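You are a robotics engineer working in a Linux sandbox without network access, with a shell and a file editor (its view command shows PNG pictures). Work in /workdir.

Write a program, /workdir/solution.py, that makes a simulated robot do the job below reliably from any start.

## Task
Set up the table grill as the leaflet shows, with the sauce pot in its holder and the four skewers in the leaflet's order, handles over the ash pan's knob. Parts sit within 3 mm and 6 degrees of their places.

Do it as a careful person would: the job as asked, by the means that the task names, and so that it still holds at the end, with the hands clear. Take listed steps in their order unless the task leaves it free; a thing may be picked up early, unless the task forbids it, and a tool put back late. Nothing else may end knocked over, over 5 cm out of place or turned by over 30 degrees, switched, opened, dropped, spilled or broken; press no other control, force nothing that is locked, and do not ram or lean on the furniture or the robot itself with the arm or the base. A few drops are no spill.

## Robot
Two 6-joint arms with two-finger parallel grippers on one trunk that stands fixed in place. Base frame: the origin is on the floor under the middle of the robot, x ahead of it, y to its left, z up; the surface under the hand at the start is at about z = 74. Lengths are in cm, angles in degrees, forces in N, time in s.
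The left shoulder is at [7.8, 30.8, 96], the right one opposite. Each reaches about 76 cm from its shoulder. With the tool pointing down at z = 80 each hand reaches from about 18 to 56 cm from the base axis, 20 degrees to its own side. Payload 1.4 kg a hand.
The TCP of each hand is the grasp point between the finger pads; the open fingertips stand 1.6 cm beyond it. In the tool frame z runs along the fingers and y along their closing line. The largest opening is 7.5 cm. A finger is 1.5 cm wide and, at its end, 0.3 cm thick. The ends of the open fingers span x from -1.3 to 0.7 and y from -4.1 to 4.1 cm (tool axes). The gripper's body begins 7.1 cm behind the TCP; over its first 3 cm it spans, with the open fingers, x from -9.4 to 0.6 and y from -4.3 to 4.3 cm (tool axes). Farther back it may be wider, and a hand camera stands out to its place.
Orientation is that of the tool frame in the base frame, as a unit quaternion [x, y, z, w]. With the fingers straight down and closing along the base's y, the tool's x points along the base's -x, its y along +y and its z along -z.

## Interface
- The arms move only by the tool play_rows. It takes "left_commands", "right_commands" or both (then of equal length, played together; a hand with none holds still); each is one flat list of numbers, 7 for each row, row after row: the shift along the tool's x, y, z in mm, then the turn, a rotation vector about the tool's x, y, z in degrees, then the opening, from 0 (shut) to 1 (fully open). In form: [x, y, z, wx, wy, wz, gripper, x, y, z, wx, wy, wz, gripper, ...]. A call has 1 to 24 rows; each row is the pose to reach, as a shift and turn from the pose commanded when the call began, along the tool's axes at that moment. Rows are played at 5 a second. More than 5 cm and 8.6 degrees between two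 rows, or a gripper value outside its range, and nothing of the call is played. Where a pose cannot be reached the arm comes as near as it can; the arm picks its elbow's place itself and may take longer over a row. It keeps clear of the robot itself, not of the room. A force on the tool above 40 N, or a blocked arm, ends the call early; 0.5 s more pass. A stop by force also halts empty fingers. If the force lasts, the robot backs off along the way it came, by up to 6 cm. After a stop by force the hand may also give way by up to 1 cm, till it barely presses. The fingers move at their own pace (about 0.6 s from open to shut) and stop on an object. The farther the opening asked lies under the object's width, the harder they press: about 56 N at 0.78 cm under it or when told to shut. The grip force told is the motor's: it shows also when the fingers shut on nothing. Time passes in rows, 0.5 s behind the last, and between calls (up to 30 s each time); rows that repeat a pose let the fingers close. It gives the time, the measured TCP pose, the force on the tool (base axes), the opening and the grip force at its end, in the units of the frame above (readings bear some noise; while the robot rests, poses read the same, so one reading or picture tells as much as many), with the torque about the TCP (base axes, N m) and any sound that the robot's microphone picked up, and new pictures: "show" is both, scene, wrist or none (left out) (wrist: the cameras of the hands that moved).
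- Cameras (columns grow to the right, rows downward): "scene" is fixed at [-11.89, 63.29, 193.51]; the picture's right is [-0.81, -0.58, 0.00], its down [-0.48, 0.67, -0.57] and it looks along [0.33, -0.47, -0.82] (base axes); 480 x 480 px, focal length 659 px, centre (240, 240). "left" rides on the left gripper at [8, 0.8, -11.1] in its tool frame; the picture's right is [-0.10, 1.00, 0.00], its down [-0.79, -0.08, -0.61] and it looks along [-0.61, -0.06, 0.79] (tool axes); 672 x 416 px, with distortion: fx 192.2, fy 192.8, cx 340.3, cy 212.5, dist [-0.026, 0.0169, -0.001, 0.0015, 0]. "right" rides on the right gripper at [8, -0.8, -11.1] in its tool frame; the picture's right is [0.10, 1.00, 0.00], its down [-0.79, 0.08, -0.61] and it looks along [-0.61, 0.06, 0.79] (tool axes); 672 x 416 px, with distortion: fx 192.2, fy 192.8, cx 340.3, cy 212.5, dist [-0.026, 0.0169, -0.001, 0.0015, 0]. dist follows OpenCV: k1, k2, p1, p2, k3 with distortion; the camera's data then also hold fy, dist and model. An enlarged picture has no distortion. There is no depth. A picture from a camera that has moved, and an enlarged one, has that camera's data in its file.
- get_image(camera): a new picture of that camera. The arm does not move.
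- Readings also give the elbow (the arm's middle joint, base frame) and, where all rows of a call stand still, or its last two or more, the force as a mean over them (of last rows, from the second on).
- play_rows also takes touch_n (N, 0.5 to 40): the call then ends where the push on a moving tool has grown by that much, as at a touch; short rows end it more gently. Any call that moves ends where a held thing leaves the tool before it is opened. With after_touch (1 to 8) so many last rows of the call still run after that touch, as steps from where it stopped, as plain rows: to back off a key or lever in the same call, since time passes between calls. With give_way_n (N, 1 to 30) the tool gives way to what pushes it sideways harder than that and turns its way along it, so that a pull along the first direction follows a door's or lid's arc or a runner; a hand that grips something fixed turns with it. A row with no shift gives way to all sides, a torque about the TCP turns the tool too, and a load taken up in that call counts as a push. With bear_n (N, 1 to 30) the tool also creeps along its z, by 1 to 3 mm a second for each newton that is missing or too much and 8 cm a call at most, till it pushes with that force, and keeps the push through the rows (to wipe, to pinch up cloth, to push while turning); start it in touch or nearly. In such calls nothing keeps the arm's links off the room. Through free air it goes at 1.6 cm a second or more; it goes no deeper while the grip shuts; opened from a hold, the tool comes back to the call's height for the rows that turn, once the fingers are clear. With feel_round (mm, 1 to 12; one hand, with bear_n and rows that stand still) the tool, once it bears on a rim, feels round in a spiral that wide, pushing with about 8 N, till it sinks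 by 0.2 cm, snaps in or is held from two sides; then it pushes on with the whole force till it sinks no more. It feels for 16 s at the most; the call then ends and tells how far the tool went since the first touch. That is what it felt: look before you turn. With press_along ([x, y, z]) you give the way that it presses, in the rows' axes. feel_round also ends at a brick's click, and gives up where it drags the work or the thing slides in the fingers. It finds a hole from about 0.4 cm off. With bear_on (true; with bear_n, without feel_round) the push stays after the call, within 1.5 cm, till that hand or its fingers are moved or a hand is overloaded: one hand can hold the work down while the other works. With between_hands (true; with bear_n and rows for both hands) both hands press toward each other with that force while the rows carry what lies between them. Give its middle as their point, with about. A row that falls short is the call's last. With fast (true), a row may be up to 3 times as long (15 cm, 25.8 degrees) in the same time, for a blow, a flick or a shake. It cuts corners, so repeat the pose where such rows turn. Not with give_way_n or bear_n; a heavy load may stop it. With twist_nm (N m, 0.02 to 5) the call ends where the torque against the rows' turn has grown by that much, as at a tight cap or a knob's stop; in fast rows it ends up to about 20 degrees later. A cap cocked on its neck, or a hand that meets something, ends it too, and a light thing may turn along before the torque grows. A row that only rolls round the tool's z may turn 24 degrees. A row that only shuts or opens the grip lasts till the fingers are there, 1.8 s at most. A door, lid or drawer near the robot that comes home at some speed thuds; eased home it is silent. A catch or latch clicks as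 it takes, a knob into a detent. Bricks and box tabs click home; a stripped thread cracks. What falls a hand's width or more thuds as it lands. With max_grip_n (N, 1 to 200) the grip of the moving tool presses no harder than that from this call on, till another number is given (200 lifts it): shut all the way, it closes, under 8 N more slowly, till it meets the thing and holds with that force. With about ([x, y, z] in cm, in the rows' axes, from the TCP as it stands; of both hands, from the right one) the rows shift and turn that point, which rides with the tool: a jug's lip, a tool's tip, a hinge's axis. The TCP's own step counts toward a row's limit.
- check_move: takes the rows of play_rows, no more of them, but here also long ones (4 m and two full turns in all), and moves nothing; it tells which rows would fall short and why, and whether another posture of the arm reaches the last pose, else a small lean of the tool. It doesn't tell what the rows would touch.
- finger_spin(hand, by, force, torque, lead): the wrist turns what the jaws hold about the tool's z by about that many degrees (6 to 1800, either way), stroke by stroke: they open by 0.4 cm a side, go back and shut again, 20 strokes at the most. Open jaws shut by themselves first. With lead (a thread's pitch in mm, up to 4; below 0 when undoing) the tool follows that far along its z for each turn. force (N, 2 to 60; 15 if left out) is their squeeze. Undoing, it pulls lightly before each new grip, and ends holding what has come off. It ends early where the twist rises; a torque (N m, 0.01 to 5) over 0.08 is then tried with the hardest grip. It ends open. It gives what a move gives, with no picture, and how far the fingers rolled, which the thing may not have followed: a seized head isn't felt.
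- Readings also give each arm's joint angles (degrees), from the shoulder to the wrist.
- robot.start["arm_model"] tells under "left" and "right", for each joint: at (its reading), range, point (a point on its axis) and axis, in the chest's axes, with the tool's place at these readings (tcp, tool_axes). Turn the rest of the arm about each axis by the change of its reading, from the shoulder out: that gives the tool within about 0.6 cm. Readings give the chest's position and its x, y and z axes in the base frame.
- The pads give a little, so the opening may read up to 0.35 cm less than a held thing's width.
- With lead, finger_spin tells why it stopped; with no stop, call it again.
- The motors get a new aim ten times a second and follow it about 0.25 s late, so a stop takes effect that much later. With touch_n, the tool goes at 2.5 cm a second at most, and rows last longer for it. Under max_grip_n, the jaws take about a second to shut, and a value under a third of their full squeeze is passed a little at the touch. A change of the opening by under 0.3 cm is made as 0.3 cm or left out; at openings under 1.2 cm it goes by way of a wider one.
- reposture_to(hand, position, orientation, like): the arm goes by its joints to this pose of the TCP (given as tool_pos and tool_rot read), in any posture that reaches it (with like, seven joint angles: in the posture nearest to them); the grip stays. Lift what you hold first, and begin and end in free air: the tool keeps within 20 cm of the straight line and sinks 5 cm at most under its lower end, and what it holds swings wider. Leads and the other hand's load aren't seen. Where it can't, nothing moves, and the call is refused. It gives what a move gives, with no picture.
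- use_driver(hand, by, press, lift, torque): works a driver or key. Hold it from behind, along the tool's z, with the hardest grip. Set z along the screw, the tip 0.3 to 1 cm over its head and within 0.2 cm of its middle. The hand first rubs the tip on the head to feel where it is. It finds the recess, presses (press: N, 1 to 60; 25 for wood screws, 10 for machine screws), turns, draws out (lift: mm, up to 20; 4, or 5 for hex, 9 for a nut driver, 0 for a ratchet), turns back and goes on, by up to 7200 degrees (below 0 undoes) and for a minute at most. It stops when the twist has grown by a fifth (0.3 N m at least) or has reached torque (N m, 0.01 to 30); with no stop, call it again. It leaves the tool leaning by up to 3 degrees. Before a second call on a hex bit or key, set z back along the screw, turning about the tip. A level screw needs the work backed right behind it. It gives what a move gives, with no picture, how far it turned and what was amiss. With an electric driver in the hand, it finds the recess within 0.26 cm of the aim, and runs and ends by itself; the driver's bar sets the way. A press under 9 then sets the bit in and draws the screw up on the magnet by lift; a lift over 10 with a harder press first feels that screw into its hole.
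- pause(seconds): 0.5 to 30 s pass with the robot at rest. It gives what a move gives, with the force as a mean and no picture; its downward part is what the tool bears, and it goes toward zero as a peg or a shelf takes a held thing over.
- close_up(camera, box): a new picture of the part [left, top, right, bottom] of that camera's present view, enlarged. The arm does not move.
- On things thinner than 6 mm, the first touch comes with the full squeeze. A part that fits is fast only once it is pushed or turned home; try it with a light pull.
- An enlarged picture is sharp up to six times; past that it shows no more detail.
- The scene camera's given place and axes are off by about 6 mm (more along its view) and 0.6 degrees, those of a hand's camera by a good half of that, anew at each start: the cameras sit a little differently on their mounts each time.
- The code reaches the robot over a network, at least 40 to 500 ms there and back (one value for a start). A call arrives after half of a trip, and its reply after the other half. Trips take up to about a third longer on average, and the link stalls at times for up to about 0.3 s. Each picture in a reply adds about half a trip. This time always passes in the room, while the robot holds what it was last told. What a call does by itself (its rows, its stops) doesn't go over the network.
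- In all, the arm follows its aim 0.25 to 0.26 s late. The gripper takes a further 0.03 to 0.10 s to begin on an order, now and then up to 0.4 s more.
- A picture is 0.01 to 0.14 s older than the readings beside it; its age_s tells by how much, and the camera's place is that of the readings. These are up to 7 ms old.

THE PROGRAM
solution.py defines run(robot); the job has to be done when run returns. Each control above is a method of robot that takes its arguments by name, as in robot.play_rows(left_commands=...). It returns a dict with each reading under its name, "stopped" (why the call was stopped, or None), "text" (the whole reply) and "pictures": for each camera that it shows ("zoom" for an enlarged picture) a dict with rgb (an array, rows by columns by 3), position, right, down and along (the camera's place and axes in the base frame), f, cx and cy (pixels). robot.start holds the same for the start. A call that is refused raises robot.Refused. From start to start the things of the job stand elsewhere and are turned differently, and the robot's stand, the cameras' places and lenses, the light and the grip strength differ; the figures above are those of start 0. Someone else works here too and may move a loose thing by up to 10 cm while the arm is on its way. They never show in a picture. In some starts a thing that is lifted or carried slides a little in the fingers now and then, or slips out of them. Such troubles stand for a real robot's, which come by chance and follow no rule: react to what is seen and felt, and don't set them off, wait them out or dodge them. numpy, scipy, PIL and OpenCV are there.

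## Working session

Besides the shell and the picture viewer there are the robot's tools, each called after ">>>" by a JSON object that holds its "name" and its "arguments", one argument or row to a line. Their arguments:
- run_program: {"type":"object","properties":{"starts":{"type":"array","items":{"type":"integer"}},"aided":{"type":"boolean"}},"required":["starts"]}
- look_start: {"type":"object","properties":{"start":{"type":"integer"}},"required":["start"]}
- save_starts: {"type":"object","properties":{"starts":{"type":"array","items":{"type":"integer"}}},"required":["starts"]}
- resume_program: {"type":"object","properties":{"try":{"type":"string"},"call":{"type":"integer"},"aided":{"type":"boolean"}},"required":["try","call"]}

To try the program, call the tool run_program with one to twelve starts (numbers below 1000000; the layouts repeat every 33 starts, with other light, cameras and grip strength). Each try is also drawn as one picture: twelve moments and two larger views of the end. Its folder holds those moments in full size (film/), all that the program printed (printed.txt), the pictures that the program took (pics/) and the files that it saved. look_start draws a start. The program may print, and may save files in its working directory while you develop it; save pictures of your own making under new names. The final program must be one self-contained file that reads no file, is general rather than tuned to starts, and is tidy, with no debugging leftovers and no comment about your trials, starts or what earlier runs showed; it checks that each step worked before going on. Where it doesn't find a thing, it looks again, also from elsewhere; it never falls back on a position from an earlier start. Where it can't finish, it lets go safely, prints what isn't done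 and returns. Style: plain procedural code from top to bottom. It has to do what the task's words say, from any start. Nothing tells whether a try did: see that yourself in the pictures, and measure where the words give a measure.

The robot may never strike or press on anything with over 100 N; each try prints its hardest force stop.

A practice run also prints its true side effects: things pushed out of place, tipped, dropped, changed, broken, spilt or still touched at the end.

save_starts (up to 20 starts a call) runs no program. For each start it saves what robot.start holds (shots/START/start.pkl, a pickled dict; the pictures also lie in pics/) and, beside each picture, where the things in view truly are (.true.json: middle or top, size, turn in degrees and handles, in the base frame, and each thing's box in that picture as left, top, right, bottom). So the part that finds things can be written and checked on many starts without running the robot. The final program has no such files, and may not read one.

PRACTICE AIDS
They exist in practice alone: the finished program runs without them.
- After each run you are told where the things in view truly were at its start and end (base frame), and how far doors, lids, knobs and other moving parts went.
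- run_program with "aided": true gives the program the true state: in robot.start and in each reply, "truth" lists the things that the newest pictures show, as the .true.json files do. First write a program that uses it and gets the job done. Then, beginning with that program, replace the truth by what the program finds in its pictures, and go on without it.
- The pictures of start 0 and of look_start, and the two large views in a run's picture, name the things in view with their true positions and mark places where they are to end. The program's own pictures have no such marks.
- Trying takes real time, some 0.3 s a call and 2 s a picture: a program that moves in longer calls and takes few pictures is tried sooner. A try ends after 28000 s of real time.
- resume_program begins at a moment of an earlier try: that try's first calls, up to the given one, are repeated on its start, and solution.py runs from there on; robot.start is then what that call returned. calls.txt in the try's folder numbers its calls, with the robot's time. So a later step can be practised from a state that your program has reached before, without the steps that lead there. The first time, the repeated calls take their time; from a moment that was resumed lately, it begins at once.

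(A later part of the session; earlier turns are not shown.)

```bash
cd /workdir; cat src/a_geo.py src/b_shape.py src/c_things.py
```

```text
import itertools
from types import SimpleNamespace

import cv2
import numpy as np
from scipy.sparse import csr_matrix
from scipy.sparse.csgraph import dijkstra
from scipy.spatial.transform import Rotation

TABLE = 74.0
SIDE = {"left": 1.0, "right": -1.0}
OTHER = {"left": "right", "right": "left"}
UP = np.array([0.0, 0.0, 1.0])


# ---------------------------------------------------------------- poses (4 x 4 matrices; cm, degrees)

def pose(R=None, p=(0, 0, 0)):
    T = np.eye(4)
    if R is not None:
        T[:3, :3] = R
    T[:3, 3] = p
    return T


def shift(x, y, z):
    return pose(p=(x, y, z))


def spin(axis, degrees):
    c, s = np.cos(np.radians(degrees)), np.sin(np.radians(degrees))
    i, j = (axis + 1) % 3, (axis + 2) % 3
    T = np.eye(4)
    T[i, i], T[i, j], T[j, i], T[j, j] = c, -s, s, c
    return T


def flat(x, y, yaw, z=TABLE):
    return shift(x, y, z) @ spin(2, yaw)


def inv(T):
    return pose(T[:3, :3].T, -T[:3, :3].T @ T[:3, 3])


def carry(T, points):
    return np.asarray(points, float) @ T[:3, :3].T + T[:3, 3]


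def to_six(T):
    return np.r_[T[:3, 3], Rotation.from_matrix(T[:3, :3]).as_rotvec(degrees=True)]


def from_six(v):
    return pose(Rotation.from_rotvec(np.array(v[3:], float), degrees=True).as_matrix(), v[:3])


def gap(A, B):
    """Distance and angle between two poses."""
    v = to_six(inv(A) @ B)
    return np.linalg.norm(v[:3]), np.linalg.norm(v[3:])


def yaw_of(T):
    return np.degrees(np.arctan2(T[1, 0], T[0, 0]))


def unit(v):
    return v / np.maximum(np.linalg.norm(v, axis=-1, keepdims=True), 1e-9)


def blend(A, B, t):
    return A @ from_six(to_six(inv(A) @ B) * t)


# ---------------------------------------------------------------- shapes, made of convex prisms

def prism(outline, a, b, axis=2, scale=1.0):
    """A convex outline drawn out from a to b along an axis; its far end may be scaled."""
    outline = np.array(outline, float)
    far = outline.mean(0) + (outline - outline.mean(0)) * scale
    return np.array([np.insert(outline, axis, a, 1), np.insert(far, axis, b, 1)])


def box(x0, x1, y0, y1, z0, z1):
    return prism([(x0, y0), (x1, y0), (x1, y1), (x0, y1)], z0, z1)


def rod(u, v, radius, a, b, axis=2, scale=1.0, sides=20):
    t = np.arange(sides) * 2 * np.pi / sides
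    return prism(np.c_[u + radius * np.cos(t), v + radius * np.sin(t)], a, b, axis, scale)


def wall(p, q, thick, z0, z1):
    """An upright wall on the left of the line from p to q."""
    p, q = np.array(p, float), np.array(q, float)
    n = unit(np.array([p[1] - q[1], q[0] - p[0]])) * thick
    return prism([p, q, q + n, p + n], z0, z1)


def faces_of(solid):
    low, high = solid
    normals = np.cross(np.roll(low, -1, 0) - low, high - low)
    caps = [np.cross(end[1] - end[0], end[2] - end[0]) for end in solid]
    normals, anchors = unit(np.vstack([normals, caps])), np.vstack([low, low[0], high[0]])
    normals *= np.sign(np.sum(normals * (anchors - solid.mean((0, 1))), 1))[:, None]
    return np.c_[normals, -np.sum(normals * anchors, 1)]


def depth_outside(shape, points):
    """How far points lie outside a shape (never more than the true distance; below 0 inside)."""
    side = points @ shape["planes"][:, :3].T + shape["planes"][:, 3]
    return np.maximum.reduceat(side, shape["starts"], 1).min(1)


def hull(solids):
    planes = [faces_of(s) for s in solids]
    corners = np.vstack([s.reshape(-1, 3) for s in solids])
    middle = (corners.min(0) + corners.max(0)) / 2
    return {"planes": np.vstack(planes), "starts": np.cumsum([0] + [len(p) for p in planes[:-1]]), "corners": corners,
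            "middle": middle, "radius": np.linalg.norm(corners - middle, axis=1).max()}


def make_shape(parts, rings=(), step=0.35):
    """parts: (colour, solid) pairs; rings: solids of which only the top outline shows, like the mouth of a hole."""
    shape = hull([solid for _, solid in parts])
    rows = []
    for colour, solid in list(parts) + [("", r) for r in rings]:
        normals, n = faces_of(solid)[:, :3], solid.shape[1]
        for i in range(n):
            j = (i + 1) % n
            edges = [(solid[1, i], solid[1, j], normals[i], normals[n + 1])]
            if colour:
                edges += [(solid[0, i], solid[0, j], normals[i], normals[n]),
                          (solid[0, j], solid[1, j], normals[i], normals[j])]
            for a, b, n1, n2 in edges:
                length = np.linalg.norm(b - a)
                count = int(np.ceil(length / step - 1e-6))
                for t in (np.arange(count) + 0.5) / count:
                    rows.append(np.r_[a + (b - a) * t, unit(b - a), n1 if colour else n2, n2, length / count,
                                      not colour or n1 @ n2 < 0.8])
    rows = np.array(rows)
    p, n1, n2 = rows[:, :3], rows[:, 6:9], rows[:, 9:12]
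    along1, along2 = unit(n2 - n1 * np.sum(n1 * n2, 1)[:, None]), unit(n1 - n2 * np.sum(n1 * n2, 1)[:, None])
    buried = depth_outside(shape, p + 0.03 * unit(n1 + n2)) < 0
    covered1 = depth_outside(shape, p + 0.03 * (n1 - along1)) < 0
    covered2 = depth_outside(shape, p + 0.03 * (n2 - along2)) < 0
    rows[covered1, 6:9], rows[covered2, 9:12] = n2[covered1], n1[covered2]
    rows = rows[np.where(buried, covered1 != covered2, ~(covered1 | covered2))]
    shape.update(points=rows[:, :3], runs=rows[:, 3:6], n1=rows[:, 6:9], n2=rows[:, 9:12], lengths=rows[:, 12],
                 sharp=rows[:, 13] > 0, parts=parts, bulk=[solid for _, solid in parts],
                 outline=rows[:, 12] @ np.maximum(rows[:, 13], 0.15) / 2)
    return shape


# ---------------------------------------------------------------- the things of the job, each in its own frame

def grill_shape():
    """Origin on the table under the box; x toward the pot's holder, the slot for the ash pan on the -y side."""
    parts = [("red", box(-11, 11, -6.5, 6.5, 1.12, 1.4)), ("red", box(-11, 11, 6.13, 6.5, 1.4, 9.2)),
             ("red", box(-7.75, 7.75, -6.5, -6.13, 3.88, 9.2)),
             ("black", rod(16, 0, 2.8, 4.6, 5.72, sides=28)), ("black", box(11, 13.4, -0.97, 0.97, 4.1, 4.8))]
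    rings = [rod(16, 0, 2.52, 4.6, 5.72, sides=28)]
    for s in (-1, 1):
        parts += [("red", box(s * 10.63, s * 11, -6.13, 6.13, 1.4, 9.2)), ("red", box(s * 7.75, s * 11, -6.5, -6.13, 1.4, 9.2)),
                  ("black", box(s * 7.75, s * 10.63, -6.13, 6.13, 1.4, 4.58))]
        parts += [("black", rod(s * 11.8, y, 0.9, 6.66, 9.2, sides=16)) for y in (-5, 5)]
        rings += [rod(s * 11.8, y, 0.63, 6.66, 9.2, sides=12) for y in (-5, 5)]
    return make_shape(parts, rings)


def pan_shape():
    """Origin at the foot of the front plate's back; the tray runs along +y, the knob along -y."""
    rim = [(-7.55, 0), (7.55, 0), (7.55, 11.1), (6.65, 12), (-6.65, 12), (-7.55, 11.1)]
    parts = [("steel", box(-8.4, 8.4, -0.3, 0, 0, 2.8)), ("steel", prism(rim, 0, 0.35)),
             ("brown", box(-1.28, 1.28, -3.28, -0.3, 0.6, 2.4))]
    return make_shape(parts + [("steel", wall(rim[i - 1], rim[i], 0.26, 0.35, 1.78)) for i in range(6)])


def grate_shape():
    parts = [("black", box(-9.65, 9.65, -0.37, 0.37, 0, 0.42)), ("black", box(-1.95, 1.95, -0.35, 0.35, 0.42, 3.18))]
    for s in (-1, 1):
        parts += [("black", box(-10.2, 10.2, s * 5.05, s * 5.8, 0, 0.42)), ("black", box(s * 9.65, s * 10.2, -5.05, 5.05, 0, 0.42))]
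    parts += [("black", box(x - 0.28, x + 0.28, -5.05, 5.05, 0, 0.42)) for x in 1.805 * np.arange(-4.5, 5)]
    return make_shape(parts, step=0.6)


def notched_plate(half, foot, top, y):
    """The solids of an upright plate with four notches for skewers."""
    floor = top - 1.42
    solids = [prism([(-half, foot), (half, foot), (half, floor), (-half, floor)], y - 0.15, y + 0.15, 1)]
    for k in range(5):
        a, b = (k - 2.5) * 4.8, (k - 1.5) * 4.8
        outline = [(a + 0.5, floor), (a + 0.5, top - 0.77), (a + 1.09, top)] if k else [(-half, floor), (-half, top)]
        outline += [(b - 1.09, top), (b - 0.5, top - 0.77), (b - 0.5, floor)] if k < 4 else [(half, top), (half, floor)]
        solids.append(prism(outline, y - 0.15, y + 0.15, 1))
    return [("mirror", solid) for solid in solids]


def rail_shape():
    """Origin midway between the lower ends of its two pins."""
    return make_shape(notched_plate(11.8, 2.82, 5.98, 0) + [("mirror", solid) for x in (-11.8, 11.8) for solid in
                      (rod(x, 0, 0.38, 0.4, 6, sides=12), rod(x, 0, 0.38, 0.4, 0, scale=0.5, sides=12))])


def stand_shape():
    holes = [rod(x, y, 0.52, 0, 2, sides=12) for x in (-11.8, 11.8) for y in (-2.2, 2.2)]
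    return make_shape([("brown", box(-13.5, 13.5, -3.4, 3.4, 0, 2))], holes)


def rest_shape():
    return make_shape([("brown", box(-11.38, 11.38, -6, 6, 0, 1.25))]
                      + notched_plate(11.38, 1.25, 4.57, -5) + notched_plate(11.38, 1.25, 4.57, 5))


def pot_shape():
    return make_shape([("blue", rod(0, 0, 2.1, 0, 4.35, scale=2.47 / 2.1, sides=32))])


def skewer_shape(food):
    """Origin in the middle of the food; the blade lies flat and points along +y."""
    parts = [("handle", rod(0, 0, 0.8, -14.13, -7.9, 1, sides=16)), ("mirror", box(-0.35, 0.35, -7.5, 7.6, -0.07, 0.07))]
    parts += [("handle", rod(0, 0, 0.8, a, b, 1, 0.75, sides=16)) for a, b in ((-14.13, -14.53), (-7.9, -7.5))]
    if food == "maize":
        parts.append(("yellow", rod(0, 0, 1.45, -3.92, 3.92, 1, sides=16)))
    if food == "cheese":
        parts.append(("cream", box(-1.3, 1.3, -3.88, 3.88, -0.9, 0.9)))
    if food == "pepper":
        parts += [("green", box(-1.15, 1.15, y - 0.72, y + 0.72, -1.15, 1.15)) for y in 2.06 * np.arange(-1.5, 2)]
    if food == "sausage":
        for y in (-1.95, 1.95):
            parts += [("red", rod(0, 0, 1.37, y - 1.05, y + 1.05, 1, sides=16))]
            parts += [("red", rod(0, 0, 1.37, y + s * 1.05, y + s * 1.94, 1, 0.63, sides=16)) for s in (-1, 1)]
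    return make_shape(parts)


BOARD = shift(0, -9.65, 0) @ spin(0, -28)


def leaflet_shape():
    """Origin under the middle of its easel; the board faces -y, and BOARD is the frame of its printed face."""
    shape = make_shape([("paper", carry(BOARD, box(-21, 21, 0, 0.3, 0, 29.7)))], step=0.8)
    shape["bulk"] = [box(-21, 21, 2.33 * k - 9.65, 9.65, 0, 4.4 * k + 4.4) for k in range(6)]
    return shape


FOODS = ("sausage", "maize", "pepper", "cheese")
SLOTS = (-7.2, -2.4, 2.4, 7.2)
RAILS = ("first rail", "second rail")
SHAPES = {"grill": grill_shape(), "ash pan": pan_shape(), "grate": grate_shape(), "rail stand": stand_shape(),
          "skewer rest": rest_shape(), "pot": pot_shape(), "leaflet": leaflet_shape(), **{name: rail_shape() for name in RAILS},
          **{food: skewer_shape(food) for food in FOODS}}


def finger_solids(opening, grow=0.0):
    """The two fingers in the tool's frame; each cut gives z, the front's x, the back's x and the thickness."""
    cuts = [(1.55 + grow, 0.52, -0.65, 0.25), (0.6, 0.52, -1.56, 0.45), (-1, 0.62, -2.65, 0.6), (-2.5, 0.79, -3.57, 0.98),
            (-4, 0.94, -4.59, 1.45), (-5.5, 1.1, -7.1, 1.9), (-6.9, 1.1, -10, 2.7)]
    inner, solids = opening / 2 - grow, []
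    for s in (-1, 1):
        rings = [[(front + grow, s * inner, z), (back - grow, s * inner, z), (back - grow, s * (inner + 0.2 + 2 * grow), z),
                  (front + grow, s * (inner + thick + 2 * grow), z)] for z, front, back, thick in cuts]
        solids += [np.array(rings[i:i + 2]) for i in range(len(cuts) - 1)]
    return solids


def hand_solids(opening, grow=0.0):
    return finger_solids(opening, grow) + [box(-9.6, 1.0, -4.5, 4.5, -9.3, -6.9), rod(-4.4, 0, 3.2, -27, -9.3, sides=8)]


CAMERA_SOLIDS = [box(7.7, 9.9, -2, 2, -13.2, -11), box(-1.5, 7.7, -1.2, 1.2, -13.2, -11.6)]
FINGERTIPS = make_shape([("black", solid) for k, solid in enumerate(finger_solids(7.5)) if k % 6 < 4], step=0.2)
```

```bash
cd /workdir; cat src/d_fit.py src/e_arm.py
```

```text
# ---------------------------------------------------------------- fitting shapes to the edges in pictures

def given_pose(shot):
    u, _, v = np.linalg.svd(np.c_[shot["right"], shot["down"], shot["along"]])
    return pose(u @ v, shot["position"])


def prepare(shot, mount):
    """A picture without distortion, with its lens, its camera's pose on the tool and a pyramid for edge search."""
    rgb, f, cx, cy = shot["rgb"], shot["f"], shot["cx"] - 0.5, shot["cy"] - 0.5
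    if "dist" in shot:
        lens, f = np.array([[f, 0, cx], [0, shot["fy"], cy], [0, 0, 1]]), 1.1 * f
        ideal = np.array([[f, 0, cx], [0, f, cy], [0, 0, 1]])
        grid = cv2.initUndistortRectifyMap(lens, np.array(shot["dist"]), None, ideal, rgb.shape[1::-1], cv2.CV_32FC1)
        rgb = cv2.remap(rgb, *grid, cv2.INTER_LINEAR, borderMode=cv2.BORDER_REPLICATE)
    tone = rgb.astype(np.float32)
    return {"rgb": rgb, "f": f, "centre": np.array([cx, cy]), "mount": mount, "size": np.array(rgb.shape[1::-1]),
            "tones": [cv2.GaussianBlur(tone, (0, 0), s) for s in (0.8, 1.6, 3.2)]}


def project(picture, seen):
    """Pixels of points given in the camera's axes."""
    return picture["f"] * seen[..., :2] / np.maximum(seen[..., 2:], 0.5) + picture["centre"]


def in_frame(picture, seen, border=3):
    pixels = project(picture, seen)
    return (seen[..., 2] > 1.5) & np.all((pixels > border) & (pixels < picture["size"] - 1 - border), -1)


def sample(image, pixels):
    grid = pixels.reshape(-1, pixels.shape[-2], 2).astype(np.float32)
    parts = [cv2.remap(image, grid[i:i + 30000], None, cv2.INTER_LINEAR, borderMode=cv2.BORDER_REPLICATE)
             for i in range(0, len(grid), 30000)]
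    return np.concatenate(parts).reshape(pixels.shape[:-1] + image.shape[2:])


def hidden(eye, points, blockers, slack=0.08):
    """Which points are hidden from the eye by one of the (shape, pose) pairs."""
    result = np.zeros(len(points), bool)
    rays = points - eye
    lengths = np.linalg.norm(rays, axis=1)
    for shape, T in blockers:
        middle = carry(T, shape["middle"]) - eye
        reach = np.clip(rays @ middle / lengths ** 2, 0, 1)
        near = np.flatnonzero(~result & (np.linalg.norm(rays * reach[:, None] - middle, axis=1) < shape["radius"]))
        if len(near):
            planes = shape["planes"].astype(np.float32)
            start = planes[:, :3] @ carry(inv(T), eye).astype(np.float32) + planes[:, 3] + 0.01
            rate = (rays[near] @ T[:3, :3]).astype(np.float32) @ planes[:, :3].T
            rate[np.abs(rate) < 1e-6] = 1e-6
            t = -start / rate
            enter = np.maximum.reduceat(np.where(rate < 0, t, 0), shape["starts"], 1)
            leave = np.minimum.reduceat(np.where(rate > 0, t, 1), shape["starts"], 1)
            result[near] = np.any(enter < np.minimum(leave, 1 - slack / lengths[near, None]), 1)
    return result


def edges_in_view(picture, camera, shape, T, blockers):
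    """Indices of the shape's edge points that the picture should show."""
    eye = carry(inv(T), camera[:3, 3])
    rays = unit(eye - shape["points"])
    a, b = np.sum(rays * shape["n1"], 1), np.sum(rays * shape["n2"], 1)
    shown = (a * b < 0) | (shape["sharp"] & (a > 0) & (b > 0))
    shown &= np.abs(np.sum(rays * shape["runs"], 1)) < 0.985
    index = np.flatnonzero(shown & in_frame(picture, carry(inv(camera) @ T, shape["points"])))
    return index[~hidden(camera[:3, 3], carry(T, shape["points"][index]), [(shape, T)] + list(blockers))]


def edge_lines(picture, V, shape, index):
    """Pixel, direction and length in the picture of each edge point; V is the shape's pose in the camera."""
    seen = carry(V, shape["points"][index])
    pixels = project(picture, seen)
    runs = (project(picture, seen + 0.01 * shape["runs"][index] @ V[:3, :3].T) - pixels) * 100
    return seen, pixels, unit(runs), np.linalg.norm(runs, axis=1) * shape["lengths"][index]


def edge_strength(image, pixels, runs, offsets, stride):
    """The step in colour across each pixel's run at these offsets, and the brightness there."""
    across = runs[:, ::-1] * [1, -1]
    steps = np.r_[offsets[0] - stride, offsets, offsets[-1] + stride]
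    line = pixels[:, None] + across[:, None] * steps[:, None]
    a, b, c = (sample(image, line + runs[:, None] * k * stride) for k in (-1.5, 0, 1.5))
    mean = (a + b + c) / 3
    strength = np.linalg.norm(mean[:, 2:] - mean[:, :-2], axis=2)
    strength = np.maximum(strength - 0.7 * np.linalg.norm(c - a, axis=2)[:, 1:-1], 0)
    return strength, mean[:, 1:-1].mean(2) + 25


def find_edges(picture, pixels, runs, spread):
    """For each pixel the offset across its run to the likeliest edge, and how much that edge counts."""
    level = 0 if spread < 3.5 else 1 if spread < 9 else 2
    stride = 2.0 ** level
    offsets = np.arange(-np.ceil(2.5 * spread / stride) - 1, np.ceil(2.5 * spread / stride) + 2) * stride
    g, light = edge_strength(picture["tones"][level], pixels, runs, offsets, stride)
    before, here, after = g[:, :-2], g[:, 1:-1], g[:, 2:]
    exact = offsets[1:-1] + stride * np.clip(0.5 * (after - before) / np.maximum(2 * here - before - after, 1e-6), -1, 1)
    worth = (here >= before) * (here > after) * here ** 2 / (here ** 2 + (0.1 * light[:, 1:-1]) ** 2)
    worth *= np.exp(-0.5 * (exact / spread) ** 2)
    best = worth.argmax(1)
    rows = np.arange(len(best))
    return exact[rows, best], worth[rows, best]


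def fit(poses, ties, sightings, spreads):
    """Move the named poses so that the shapes' edges meet the pictures' edges.

    ties: (a, b, pose of b in a, its six uncertainties); a is None for the base frame.
    sightings: (picture, name of the tool that took it, name of a thing, its shape, (shape, name) pairs that may hide it).
    spreads: how far to search in each round, in cm at the thing.
    Returns the poses, and for each thing the share of its edges that are matched and their length in pixels.
    """
    poses, names = dict(poses), list(poses)
    slot = {name: slice(6 * i, 6 * i + 6) for i, name in enumerate(names)}
    shown = {}
    for turn, spread in enumerate(spreads):
        H, g = np.eye(6 * len(names)) * 1e-6, np.zeros(6 * len(names))
        matched = {}
        for a, b, T, sigma in ties:
            now = poses[b] if a is None else inv(poses[a]) @ poses[b]
            J = np.zeros((6, len(g)))
            J[:, slot[b]] = np.eye(6)
            if a is not None:
                back = inv(now)
                J[:3, slot[a]] = -np.c_[back[:3, :3], np.radians(np.cross(back[:3, 3], back[:3, :3].T).T)]
                J[3:, slot[a]] = -np.c_[np.zeros((3, 3)), back[:3, :3]]
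            J /= np.array(sigma)[:, None]
            H += J.T @ J
            g += J.T @ (to_six(inv(now) @ T) / sigma)
        for k, (picture, eye, name, shape, cover) in enumerate(sightings):
            camera = poses[eye] @ picture["mount"]
            if turn % 4 == 0:
                shown[k] = edges_in_view(picture, camera, shape, poses[name], [(s, poses[n]) for s, n in cover])
            if len(shown[k]) < 5:
                continue
            V = inv(camera) @ poses[name]
            seen, pixels, runs, lengths = edge_lines(picture, V, shape, shown[k])
            scale = picture["f"] / np.maximum(seen[:, 2], 2.0)
            reach = float(np.clip(spread * np.median(scale), 1.0, 24.0))
            offset, worth = find_edges(picture, pixels, runs, reach)
            across = runs[:, ::-1] * [1, -1]
            pull = np.c_[across, -np.sum(across * seen[:, :2], 1) / np.maximum(seen[:, 2], 2.0)] * scale[:, None]
            own, back = pull @ V[:3, :3], -pull @ picture["mount"][:3, :3].T
            J = np.c_[own, np.radians(np.cross(shape["points"][shown[k]], own)),
                      back, np.radians(np.cross(carry(picture["mount"], seen), back))]
            weight = worth * lengths / scale / 4 / ((0.3 + 0.25 * reach) ** 2 + (0.06 * scale) ** 2)
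            both = np.r_[slot[name], slot[eye]]
            H[np.ix_(both, both)] += J.T @ (J * weight[:, None])
            g[both] += J.T @ (weight * offset)
            matched[name] = matched.get(name, 0) + np.array([worth @ lengths, lengths.sum()])
        step = np.linalg.solve(H, g)
        for name in names:
            poses[name] = poses[name] @ from_six(step[slot[name]])
    return poses, {name: (m[0] / m[1], m[1]) for name, m in matched.items()}


def edge_maps(picture, level):
    """For eight directions of an edge, how much of such an edge lies at or near each pixel."""
    if ("maps", level) not in picture:
        tone, stride = picture["tones"][level], 2 ** level
        gx, gy = (cv2.Sobel(tone, cv2.CV_32F, a, b)[::stride, ::stride] * stride / 4 for a, b in ((1, 0), (0, 1)))
        light = tone[::stride, ::stride].mean(2) + 25
        maps = []
        for angle in np.arange(8) * np.pi / 8:
            c, s = np.float32(np.cos(angle)), np.float32(np.sin(angle))
            g = np.maximum(np.linalg.norm(gy * c - gx * s, axis=2) - np.linalg.norm(gx * c + gy * s, axis=2), 0) / light
            g = g ** 2 / (g ** 2 + 0.15 ** 2)
            maps.append(g - 0.5 * cv2.GaussianBlur(g, (0, 0), 4))
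        picture["maps", level] = np.pad(maps, ((0, 0), (1, 1), (1, 1)))
    return picture["maps", level]


def edge_scores(picture, level, seen, runs):
    """The edge maps' values under points in the camera's axes, which run in the given directions."""
    maps = edge_maps(picture, level)
    pixels = project(picture, seen)
    along = runs[..., :2] * seen[..., 2:] - seen[..., :2] * runs[..., 2:]
    bins = np.rint(np.arctan2(along[..., 1], along[..., 0]) * 8 / np.pi).astype(int) % 8
    cells = np.clip(np.rint(pixels / 2 ** level + 1), 0, np.array(maps.shape[:0:-1]) - 1).astype(int)
    return maps[bins, cells[..., 1], cells[..., 0]]


# Mean and spread of brightness, red over green and green over blue (logarithms), against the table's wood.
COLOURS = {"red": (-0.9, 0.65, -0.05, 0.55, 0.22, 0.12), "steel": (0.0, -0.19, -0.21, 0.45, 0.07, 0.08),
           "brown": (-0.85, 0.14, -0.08, 0.4, 0.07, 0.07), "black": (-1.0, -0.06, -0.13, 0.35, 0.07, 0.08),
           "blue": (-1.0, -0.5, -0.6, 0.4, 0.25, 0.17), "handle": (-0.38, 0.32, 0.06, 0.3, 0.08, 0.08),
           "yellow": (-0.05, 0.05, 0.7, 0.4, 0.12, 0.28), "cream": (0.25, -0.13, -0.12, 0.3, 0.07, 0.08),
           "green": (-0.8, -0.48, 0.38, 0.55, 0.18, 0.22), "paper": (0.05, -0.09, -0.16, 0.3, 0.06, 0.06),
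           "wood": (-0.15, 0.0, 0.0, 0.35, 0.045, 0.055)}


def tints(rgb):
    return np.log(rgb + 8) @ np.array([[1 / 3, 1, 0], [1 / 3, -1, 1], [1 / 3, 0, -1]], np.float32)


def likeness(tint, colour):
    model = np.array(COLOURS[colour], np.float32)
    return np.exp(-0.5 * np.sum(((tint - model[:3]) / model[3:]) ** 2, -1))


def colour_maps(picture, wood):
    """For each colour, how surely each pixel has it, at half the picture's size and with a blank border."""
    if "colours" not in picture:
        tint = tints(picture["tones"][0][::2, ::2]) - wood
        like = np.array([likeness(tint, colour) for colour in COLOURS])
        sure = like / (like + like[-1] + 0.03)
        sure[-1] = like[-1] / (like[-1] + 0.1)
        picture["colours"] = np.pad(sure, ((0, 0), (1, 1), (1, 1)))
    return picture["colours"]


def colour_scores(picture, maps, seen, colours):
    cells = np.clip(project(picture, seen) / 2 + 1.5, 0, np.array(maps.shape[:0:-1]) - 1).astype(int)
    return maps[colours, cells[..., 1], cells[..., 0]]
# ---------------------------------------------------------------- the arm's kinematics

LOW = np.array([-90.0, -60, 20, -88, 2, -118])
HIGH = np.array([110.0, 118, 175, 88, 178, 118])
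DOWN = spin(1, 180)


def arm_frames(hand, q):
    """The frames of the six joints and of the tool, for joint angles q."""
    s = SIDE[hand]
    steps = [shift(6, 30 * s, 96) @ spin(2, -s * q[0]), shift(2, 0, 0) @ spin(1, q[1]), shift(0, 0, 26.4) @ spin(1, q[2] - 90),
             shift(24.5, 0, 6) @ spin(1, q[3] - 90), shift(0, 0, -7.4) @ spin(0, s * (q[4] - 90)), spin(2, s * q[5]),
             shift(-4.4, 0, -16.63) @ DOWN]
    frames = [steps[0]]
    for step in steps[1:]:
        frames.append(frames[-1] @ step)
    return frames


def joints_for(hand, T):
    """Joint angles for one or many tool poses; the elbow comes out straight where the arm is too short."""
    s, fore = SIDE[hand], np.hypot(24.5, 6)
    R = T[..., :3, :3] @ DOWN[:3, :3]
    wrist = T[..., :3, 3] + R @ [4.4, 0, 16.63] - [6, 30 * s, 96]
    heading = np.arctan2(wrist[..., 1], wrist[..., 0])
    c, n = np.cos(heading)[..., None], np.sin(heading)[..., None]
    ahead, aside = c * R[..., 0, :] + n * R[..., 1, :], c * R[..., 1, :] - n * R[..., 0, :]
    pitch = np.arctan2(ahead[..., 2], R[..., 2, 2])
    x, z = np.hypot(wrist[..., 0], wrist[..., 1]) - 2 + 7.4 * np.sin(pitch), wrist[..., 2] + 7.4 * np.cos(pitch)
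    bend = (x * x + z * z - 26.4 ** 2 - fore ** 2) / (2 * 26.4 * fore)
    bend = np.arccos(np.clip(bend, -1, 0.997))
    shoulder = np.arctan2(x, z) - np.arctan2(fore * np.sin(bend), 26.4 + fore * np.cos(bend))
    elbow = bend + np.arctan2(6, 24.5)
    return np.degrees(np.stack([-s * heading, shoulder, elbow, pitch - shoulder - elbow + np.pi,
                                np.pi / 2 + s * np.arcsin(np.clip(-aside[..., 2], -1, 1)),
                                s * np.arctan2(aside[..., 0], aside[..., 1])], -1))


def joint_room(q):
    """Degrees left to the nearest joint limit; those of an elbow that is nearly straight count less."""
    return np.minimum((q - LOW) * [1, 1, 0.45, 1, 1, 1], HIGH - q).min(-1)


def tool_at(hand, q):
    return arm_frames(hand, q)[-1]


def aimed(hand, p, tilt=0.0, roll=0.0):
    """The tool at p, leaning away from its shoulder by tilt and rolled about its fingers."""
    heading = np.degrees(np.arctan2(p[1] - 30 * SIDE[hand], p[0] - 6))
    return shift(*p) @ spin(2, heading) @ spin(1, -tilt) @ spin(2, roll) @ DOWN


# The tool truly lies off its readings. job.error[hand] holds what explains that: six joint offsets, a turn of the tool
# and a shift of the base; job.doubt[hand] is their covariance.

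ERROR_AT_FIRST = np.array([1.0] * 6 + [2.5] * 3 + [0.3] * 3)
ERROR_PER_MOVE = np.array([0.15] * 6 + [0.15] * 3 + [0.12] * 3)


def read_joints(reply, hand):
    return np.delete(np.array(reply[hand + "_joint angles"], float), 2)


def read_pose(reply, hand):
    return tool_at(hand, read_joints(reply, hand))


def corrected(hand, error, q):
    return shift(*error[9:]) @ tool_at(hand, q + error[:6]) @ from_six([0, 0, 0, *error[6:9]])


def tool_pose(job, hand):
    return corrected(hand, job.error[hand], read_joints(job.reply, hand))


def joints_to(job, hand, T):
    """The joint readings at which the tool truly has these poses."""
    error = job.error[hand]
    return joints_for(hand, shift(*-error[9:]) @ T @ inv(from_six([0, 0, 0, *error[6:9]]))) - error[:6]


def learn_error(job, view):
    hand, q = view["hand"], view["joints"]
    moved = np.abs(q - job.last_seen_at.get(hand, q)).max()
    P = job.doubt[hand] + np.diag(ERROR_PER_MOVE ** 2) * (0.3 + min(moved / 20, 3))
    for _ in range(2):
        now = corrected(hand, job.error[hand], q)
        J = np.array([to_six(inv(now) @ corrected(hand, job.error[hand] + 0.01 * d, q)) / 0.01 for d in np.eye(12)]).T
        gain = P @ J.T @ np.linalg.inv(J @ P @ J.T + np.eye(6) * 0.02 ** 2)
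        job.error[hand] = job.error[hand] + gain @ to_six(inv(now) @ view["tool"])
    job.doubt[hand], job.last_seen_at[hand] = P - gain @ J @ P, q
```

```bash
cd /workdir; cat src/f_see.py
```

```text
# ---------------------------------------------------------------- what is known of the things, and how views improve it
#
# job.on[name] is what carries a thing: None for the table, another thing or a hand; job.place[name] is its pose on that.
# A view holds the pictures that a hand took from one pose, with the pose that the tool is thought to have had.

def where(job, name):
    carrier = job.on[name]
    if carrier is None:
        return job.place[name]
    return (tool_pose(job, carrier) if carrier in SIDE else where(job, carrier)) @ job.place[name]


def put(job, name, carrier, place):
    job.on[name], job.place[name] = carrier, place


def with_load(job, name):
    """A thing and all that it carries."""
    return [name] + [n for other in job.on if job.on[other] == name for n in with_load(job, other)]


def resting(T):
    return flat(T[0, 3], T[1, 3], yaw_of(T))


def lose(job, name):
    """Note that a thing is no longer where it was thought to be; it is to be sought round that place."""
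    put(job, name, None, resting(where(job, name)))
    job.lost.update(with_load(job, name))


def blockers_of(job, view, leave=()):
    return [(view["cover"], view["tool"])] + [(SHAPES[n], where(job, n)) for n in job.place if n not in leave and n not in job.lost]


def slack_of(job, name, doubt=1.0):
    """How far a thing may lie from where it is thought to be: along, then about, its own axes or those of its hand."""
    if job.on[name] in SIDE:
        return np.array([0.15, 0.03, 0.15, 0.3, 1.0, 0.3]) * max(doubt, 0.5)
    if name == "ash pan" and job.on[name]:
        return np.array([0.1, 0.4 if name in job.unsure else 0.05, 0.01, 0.02, 0.02, 0.5])
    if name in job.unsure and (job.on[name] or name in FOODS):
        return np.array([0.4, 0.4, 0.3, 2, 2, 2])
    if job.on[name] == "grill":
        return np.array([0.02, 0.02, 0.02, 0.1, 0.1, 0.1])
    doubt = 1.0 if name in job.unsure else doubt
    if name in FOODS:
        return np.array((0.3, 0.5, 0.05, 0.3, 0.2, 2) if job.on[name] else (0.5, 0.5, 0.2, 2, 2, 3)) * doubt
    if name in RAILS:
        return np.array([0.15, 0.15, 0.03, 0.3, 0.05, 0.7]) * doubt
    return np.array([0.5, 0.5, 0.02, 0.05, 0.05, 0.05 if name == "pot" else 2]) * doubt


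def match(job, views, names, spreads, start=None, slack=None):
    """Fit the views' tools and the named things to the pictures; start and slack give other first guesses and ties."""
    poses = {name: where(job, name) for name in job.place}
    poses.update({k: view["tool"] for k, view in enumerate(views)})
    hands = {view["hand"]: k for k, view in enumerate(views)}
    poses.update({name: poses[hands[hand]] @ job.place[name] for name, hand in job.on.items() if hand in hands})
    ties = [(None, k, view["guess"], view["slack"]) for k, view in enumerate(views)]
    for name, carrier in job.on.items():
        sigma = (slack or {}).get(name, slack_of(job, name))
        if carrier in hands:
            ties.append((name, hands[carrier], inv(job.place[name]), sigma))
        else:
            ties.append((None, name, poses[name], sigma) if carrier in SIDE else (carrier, name, job.place[name], sigma))
    sightings = [(picture, k, name, SHAPES[name], [(view["cover"], k)] + [(SHAPES[n], n) for n in job.place if n != name and n not in job.lost])
                 for k, view in enumerate(views) for picture in view["pictures"] for name in names]
    return fit({**poses, **(start or {})}, ties, sightings, spreads)


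def adopt(job, views, poses, names):
    hands = {view["hand"]: k for k, view in enumerate(views)}
    for k, view in enumerate(views):
        view["tool"] = poses[k]
    for name in names:
        carrier = hands.get(job.on[name], job.on[name])
        if carrier not in SIDE:
            job.place[name] = poses[name] if carrier is None else inv(poses[carrier]) @ poses[name]


def specks_of(name, count, halo=0):
    """Points spread through the coloured parts of a thing, others on the wood around it, and their colours' numbers."""
    rng, shape = np.random.default_rng(0), SHAPES[name]
    handles = [("handle", rod(x, 3.3, 0.79, -14.5, -7.53, 1)) for x in SLOTS * 6] if name == "skewer rest" and halo else []
    parts = [(list(COLOURS).index(colour), solid.reshape(-1, 3)) for colour, solid in shape["parts"] + handles if colour in COLOURS]
    parts = parts or [(list(COLOURS).index("brown"), solid.reshape(-1, 3)) for _, solid in shape["parts"]]
    areas = np.array([np.prod(np.sort(np.ptp(corners, axis=0))[1:]) for _, corners in parts])
    chosen = [parts[k] for k in np.searchsorted(np.cumsum(areas), (np.arange(count) + 0.5) / count * areas.sum())]
    points = [rng.dirichlet(np.full(len(corners), 1.5 / len(corners))) @ corners for _, corners in chosen]
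    for angle in np.arange(halo) * 2 * np.pi / max(halo, 1):
        way = np.array([np.cos(angle), np.sin(angle), 0])
        points.append(shape["middle"] * [1, 1, 0] + way / np.abs(way / (np.ptp(shape["corners"], axis=0) / 2 + 3)).max())
    return np.array(points), np.array([colour for colour, _ in chosen] + [len(COLOURS) - 1] * halo)


def colour_share(job, views, name, T):
    """How much of the thing's visible surface has the right colour, for the worst of its main colours."""
    if name in RAILS:
        return 0.5
    points, colours = specks_of(name, 150)
    points, total, count = carry(T, points), np.zeros(len(COLOURS)), np.full(len(COLOURS), 2.0)
    for view in views:
        camera = view["tool"] @ view["pictures"][0]["mount"]
        clear = ~hidden(camera[:3, 3], points, blockers_of(job, view, [name]))
        seen = carry(inv(camera), points)
        for picture in view["pictures"]:
            shown = clear & in_frame(picture, seen)
            scores = colour_scores(picture, colour_maps(picture, job.wood[view["hand"]]), seen[shown], colours[shown])
            total += np.bincount(colours[shown], scores, len(COLOURS))
            count += np.bincount(colours[shown], None, len(COLOURS))
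    return (total / count)[np.bincount(colours, None, len(COLOURS)) > 36].min()


def in_camera(camera, poses, points, directions=False):
    V = (inv(camera) @ poses).astype(np.float32)
    return points.astype(np.float32) @ V[:, :3, :3].transpose(0, 2, 1) + (0 if directions else V[:, None, :3, 3])


def flats(xs, ys, yaws, z=TABLE):
    """All poses with these places and turns."""
    x, y, yaw = (a.ravel() for a in np.meshgrid(xs, ys, np.radians(yaws), indexing="ij"))
    T = np.tile(shift(0, 0, z), (len(x), 1, 1))
    T[:, 0, 0], T[:, 0, 1], T[:, 1, 0], T[:, 1, 1], T[:, 0, 3], T[:, 1, 3] = np.cos(yaw), -np.sin(yaw), np.sin(yaw), np.cos(yaw), x, y
    return T


def best_apart(poses, scores, count, distance, angle):
    """The numbers of the best poses, leaving out those that are close to a better one."""
    chosen, scores = [], scores.copy()
    for _ in range(min(count, len(poses))):
        chosen.append(scores.argmax())
        T = poses[chosen[-1]]
        alike = np.einsum("nij,ij->n", poses[:, :3, :3], T[:3, :3]) > 1 + 2 * np.cos(np.radians(angle))
        scores[alike & (np.linalg.norm(poses[:, :3, 3] - T[:3, 3], axis=1) < distance)] = -np.inf
    return chosen


def colour_votes(job, views, name, poses, count, halo=0):
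    """For each pose of a thing, how well the pictures' colours agree where nothing known is in the way."""
    points, colours = specks_of(name, count, halo)
    votes = np.zeros(len(poses))
    for view in views:
        for picture in view["pictures"]:
            camera = view["tool"] @ picture["mount"]
            maps = colour_maps(picture, job.wood[view["hand"]])
            if ("open", name) not in picture:
                u, v = np.meshgrid(np.linspace(0, picture["size"][0], 84), np.linspace(0, picture["size"][1], 52))
                rays = np.c_[(np.c_[u.ravel(), v.ravel()] - picture["centre"]) / picture["f"], np.ones(u.size)] @ camera[:3, :3].T
                far = (camera[2, 3] - TABLE - 5) / np.maximum(-rays[:, 2], 0.2)
                shut = hidden(camera[:3, 3], camera[:3, 3] + rays * far[:, None], blockers_of(job, view, with_load(job, name)))
                picture["open", name] = np.pad(cv2.resize(1 - shut.reshape(u.shape).astype(np.float32), np.array(maps.shape[:0:-1]) - 2), 1)
            maps = (maps - 0.2) * picture["open", name]
            for i in range(0, len(poses), 20000):
                votes[i:i + 20000] += colour_scores(picture, maps, in_camera(camera, poses[i:i + 20000], points), colours).mean(1)
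    return votes


def edge_votes(job, views, name, poses, level):
    """For poses of a thing that lie close together, how well its edges meet those of the pictures."""
    shape, votes = SHAPES[name], np.zeros(len(poses))
    for view in views:
        camera = view["tool"] @ view["pictures"][0]["mount"]
        blockers = blockers_of(job, view, [name])
        shown = [edges_in_view(picture, camera, shape, poses[len(poses) // 2], blockers) for picture in view["pictures"]]
        stride = 1 + sum(map(len, shown)) // 150
        for picture, index in zip(view["pictures"], shown):
            index = index[::stride]
            seen, runs = in_camera(camera, poses, shape["points"][index]), in_camera(camera, poses, shape["runs"][index], True)
            votes += (edge_scores(picture, level, seen, runs) - 0.08) @ shape["lengths"][index] * stride / shape["outline"]
    return votes


def nudged(T, reach, turn, count=7):
    """Poses round T that are shifted along the table and turned about the upright."""
    steps = np.linspace(-1, 1, count)
    return shift(*T[:3, 3]) @ flats(steps * reach, steps * reach, steps * turn, 0) @ pose(T[:3, :3])


def candidates(job, views, name, seeds, depths=(0,)):
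    """The likeliest poses of a thing near the seeds; depths are shifts along the line of sight to try as well."""
    others = relief(standing(job, [name, *job.lost]))
    seeds = seeds[np.mean(under(others, in_camera(np.eye(4), seeds, specks_of(name, 16)[0])) > TABLE + 0.1, 1) < 0.15]
    votes = colour_votes(job, views, name, seeds, 16, 8)
    seeds = seeds[np.argsort(-votes)[:4000]]
    eye = (views[0]["tool"] @ views[0]["pictures"][0]["mount"])[:3, 3]
    found = []
    for seed in seeds[best_apart(seeds, colour_votes(job, views, name, seeds, 100, 40), 12, 3.0, 25)]:
        tried = []
        for depth in depths:
            T = shift(*unit(seed[:3, 3] - eye) * depth) @ seed
            for reach, turn, level in ((2.4, 12, 2), (0.8, 4, 1)):
                poses = nudged(T, reach, turn)
                votes = 2 * edge_votes(job, views, name, poses, level) + colour_votes(job, views, name, poses, 60)
                T = poses[votes.argmax()]
            tried.append((votes.max(), T, pose(T[:3, :3], [*T[:2, 3], seed[2, 3]])))
        found.append(max(tried, key=lambda trial: trial[0]))
    votes, poses, resting = map(np.array, zip(*found))
    return [(poses[k], resting[k]) for k in best_apart(poses, votes, 3, 1.0, 8)]


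def locate(job, views, name, guesses, carrier=None):
    """The guess that fits best, as its mark and the fitted poses; None if the pictures bear out none of them.

    Each guess is a pose that the pictures suggest and the nearest pose in which the thing could rest.
    """
    best, known = None, (dict(job.on), dict(job.place))
    for T, resting in guesses:
        put(job, name, carrier, resting if carrier is None else inv(where(job, carrier)) @ resting)
        start = {n: T @ inv(resting) @ where(job, n) for n in with_load(job, name)}
        poses, shares = match(job, views, [name], (0.8, 0.8, 0.6, 0.5, 0.4, 0.3, 0.2, 0.2), start)
        share, length = shares.get(name, (0, 0))
        colour = colour_share(job, [{**view, "tool": poses[k]} for k, view in enumerate(views)], name, poses[name])
        TRACE('  locate', name, 'share %.2f colour %.2f length %d' % (share, colour, length), poses[name][:3, 3], '%.0f' % yaw_of(poses[name]))
        mark = share + 0.5 * colour + 0.15 * np.log(share * length / SHAPES[name]["outline"] / 10 + 1e-6)
        if share > 0.5 and colour > 0.25 and length > 100 and (best is None or mark > best[0]):
            best = mark, poses
    job.on, job.place = known
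    return best


def steadied(views):
    return [{**view, "guess": view["tool"], "slack": (0.2, 0.2, 0.2, 0.5, 0.5, 0.5)} for view in views]


def table_seeds(name, near=None):
    """Poses in which a thing may stand or lie on the table, anywhere or near a known place."""
    xs, ys = np.arange(20, 90, 1.5), np.arange(-84, 50, 1.5)
    if near is not None:
        xs, ys = xs[np.abs(xs - near[0, 3]) < 16], ys[np.abs(ys - near[1, 3]) < 16]
    if name == "leaflet":
        return flats(np.arange(54, 100, 2.0), np.arange(-70, 40, 2.0), np.arange(-135, -44, 9))
    yaws = [0] if name == "pot" else np.arange(0, 180 if name in ("grate", "rail stand") else 360, 15)
    return flats(xs, ys, yaws, TABLE + (1.4 if name in FOODS else 0))


def anchor(job, views):
    """Correct the hands' first views by the grill; it tells how each camera stands to the table and to the other one."""
    found = []
    for view in views:
        guesses = candidates(job, [view], "grill", table_seeds("grill"), (-6, -3, 0, 3, 6))
        guesses += [(T @ spin(2, 180), resting @ spin(2, 180)) for T, resting in guesses[:1]]
        found.append((locate(job, [view], "grill", guesses) or (0, None), view))
    (_, best), _ = max(found, key=lambda pair: pair[0][0])
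    good = []
    for (mark, poses), view in found:
        if mark > 0.8:
            same = min((best["grill"] @ spin(2, a) for a in (0, 180)), key=lambda T: gap(T, poses["grill"])[1])
            if np.all(np.array(gap(same, poses["grill"])) < (12, 15)):
                put(job, "grill", None, best["grill"])
                view["tool"] = same @ inv(poses["grill"]) @ poses[0]
                good.append(view)
    return good


def improve(job, views, spreads=(0.5, 0.4, 0.3, 0.2)):
    names = [name for name in job.place if name not in job.lost]
    adopt(job, views, match(job, views, names, spreads)[0], names)


def enter(job, views, name, near=None):
    """Search the views for a thing, in its rack first if it has one, and enter it among the known things."""
    rack, found = "rail stand" if name in RAILS else "skewer rest" if name in FOODS else None, None
    if rack in job.place:
        seats = [shift(0, y, 0.4) for y in (-2.2, 2.2)] if name in RAILS else [spin(2, a) @ shift(x, 0, 3.3) for x in SLOTS for a in (0, 180)]
        taken = [job.place[n][:3, 3] for n in job.on if job.on[n] == rack and n != name]
        seats = where(job, rack) @ np.array([T for T in seats if all(np.linalg.norm(T[:3, 3] - p) > 2 for p in taken)])
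        seats = seats[np.argsort(-colour_votes(job, views, name, seats, 100))[:2]]
        found = locate(job, steadied(views), name, zip(seats, seats), rack)
    if found is None and name not in RAILS:
        rack, found = None, locate(job, steadied(views), name, candidates(job, views, name, table_seeds(name, near)))
    if found is not None:
        put(job, name, rack, found[1][name] if rack is None else inv(found[1][rack]) @ found[1][name])
        job.lost.discard(name)
        improve(job, views)
    return found is not None


def learn_wood(job, view):
    """The table's colour as this hand's camera shows it."""
    points, found = flats(np.arange(34, 64, 1.0), np.arange(-60, 20, 1.0), [0])[:, :3, 3], []
    for picture in view["pictures"]:
        seen = carry(inv(view["tool"] @ picture["mount"]), points)
        pixels = project(picture, seen[in_frame(picture, seen)])
        found += list(tints(sample(picture["tones"][0], pixels[None]))[0]) if len(pixels) else []
    found = np.array(found)
    middle = np.median(found, 0)
    for width in (2.0, 1.5, 1.0, 1.0):
        middle = np.median(found[np.all(np.abs(found - middle) < width * np.array([0.3, 0.05, 0.05]), 1)], 0)
    job.wood[view["hand"]] = middle
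```

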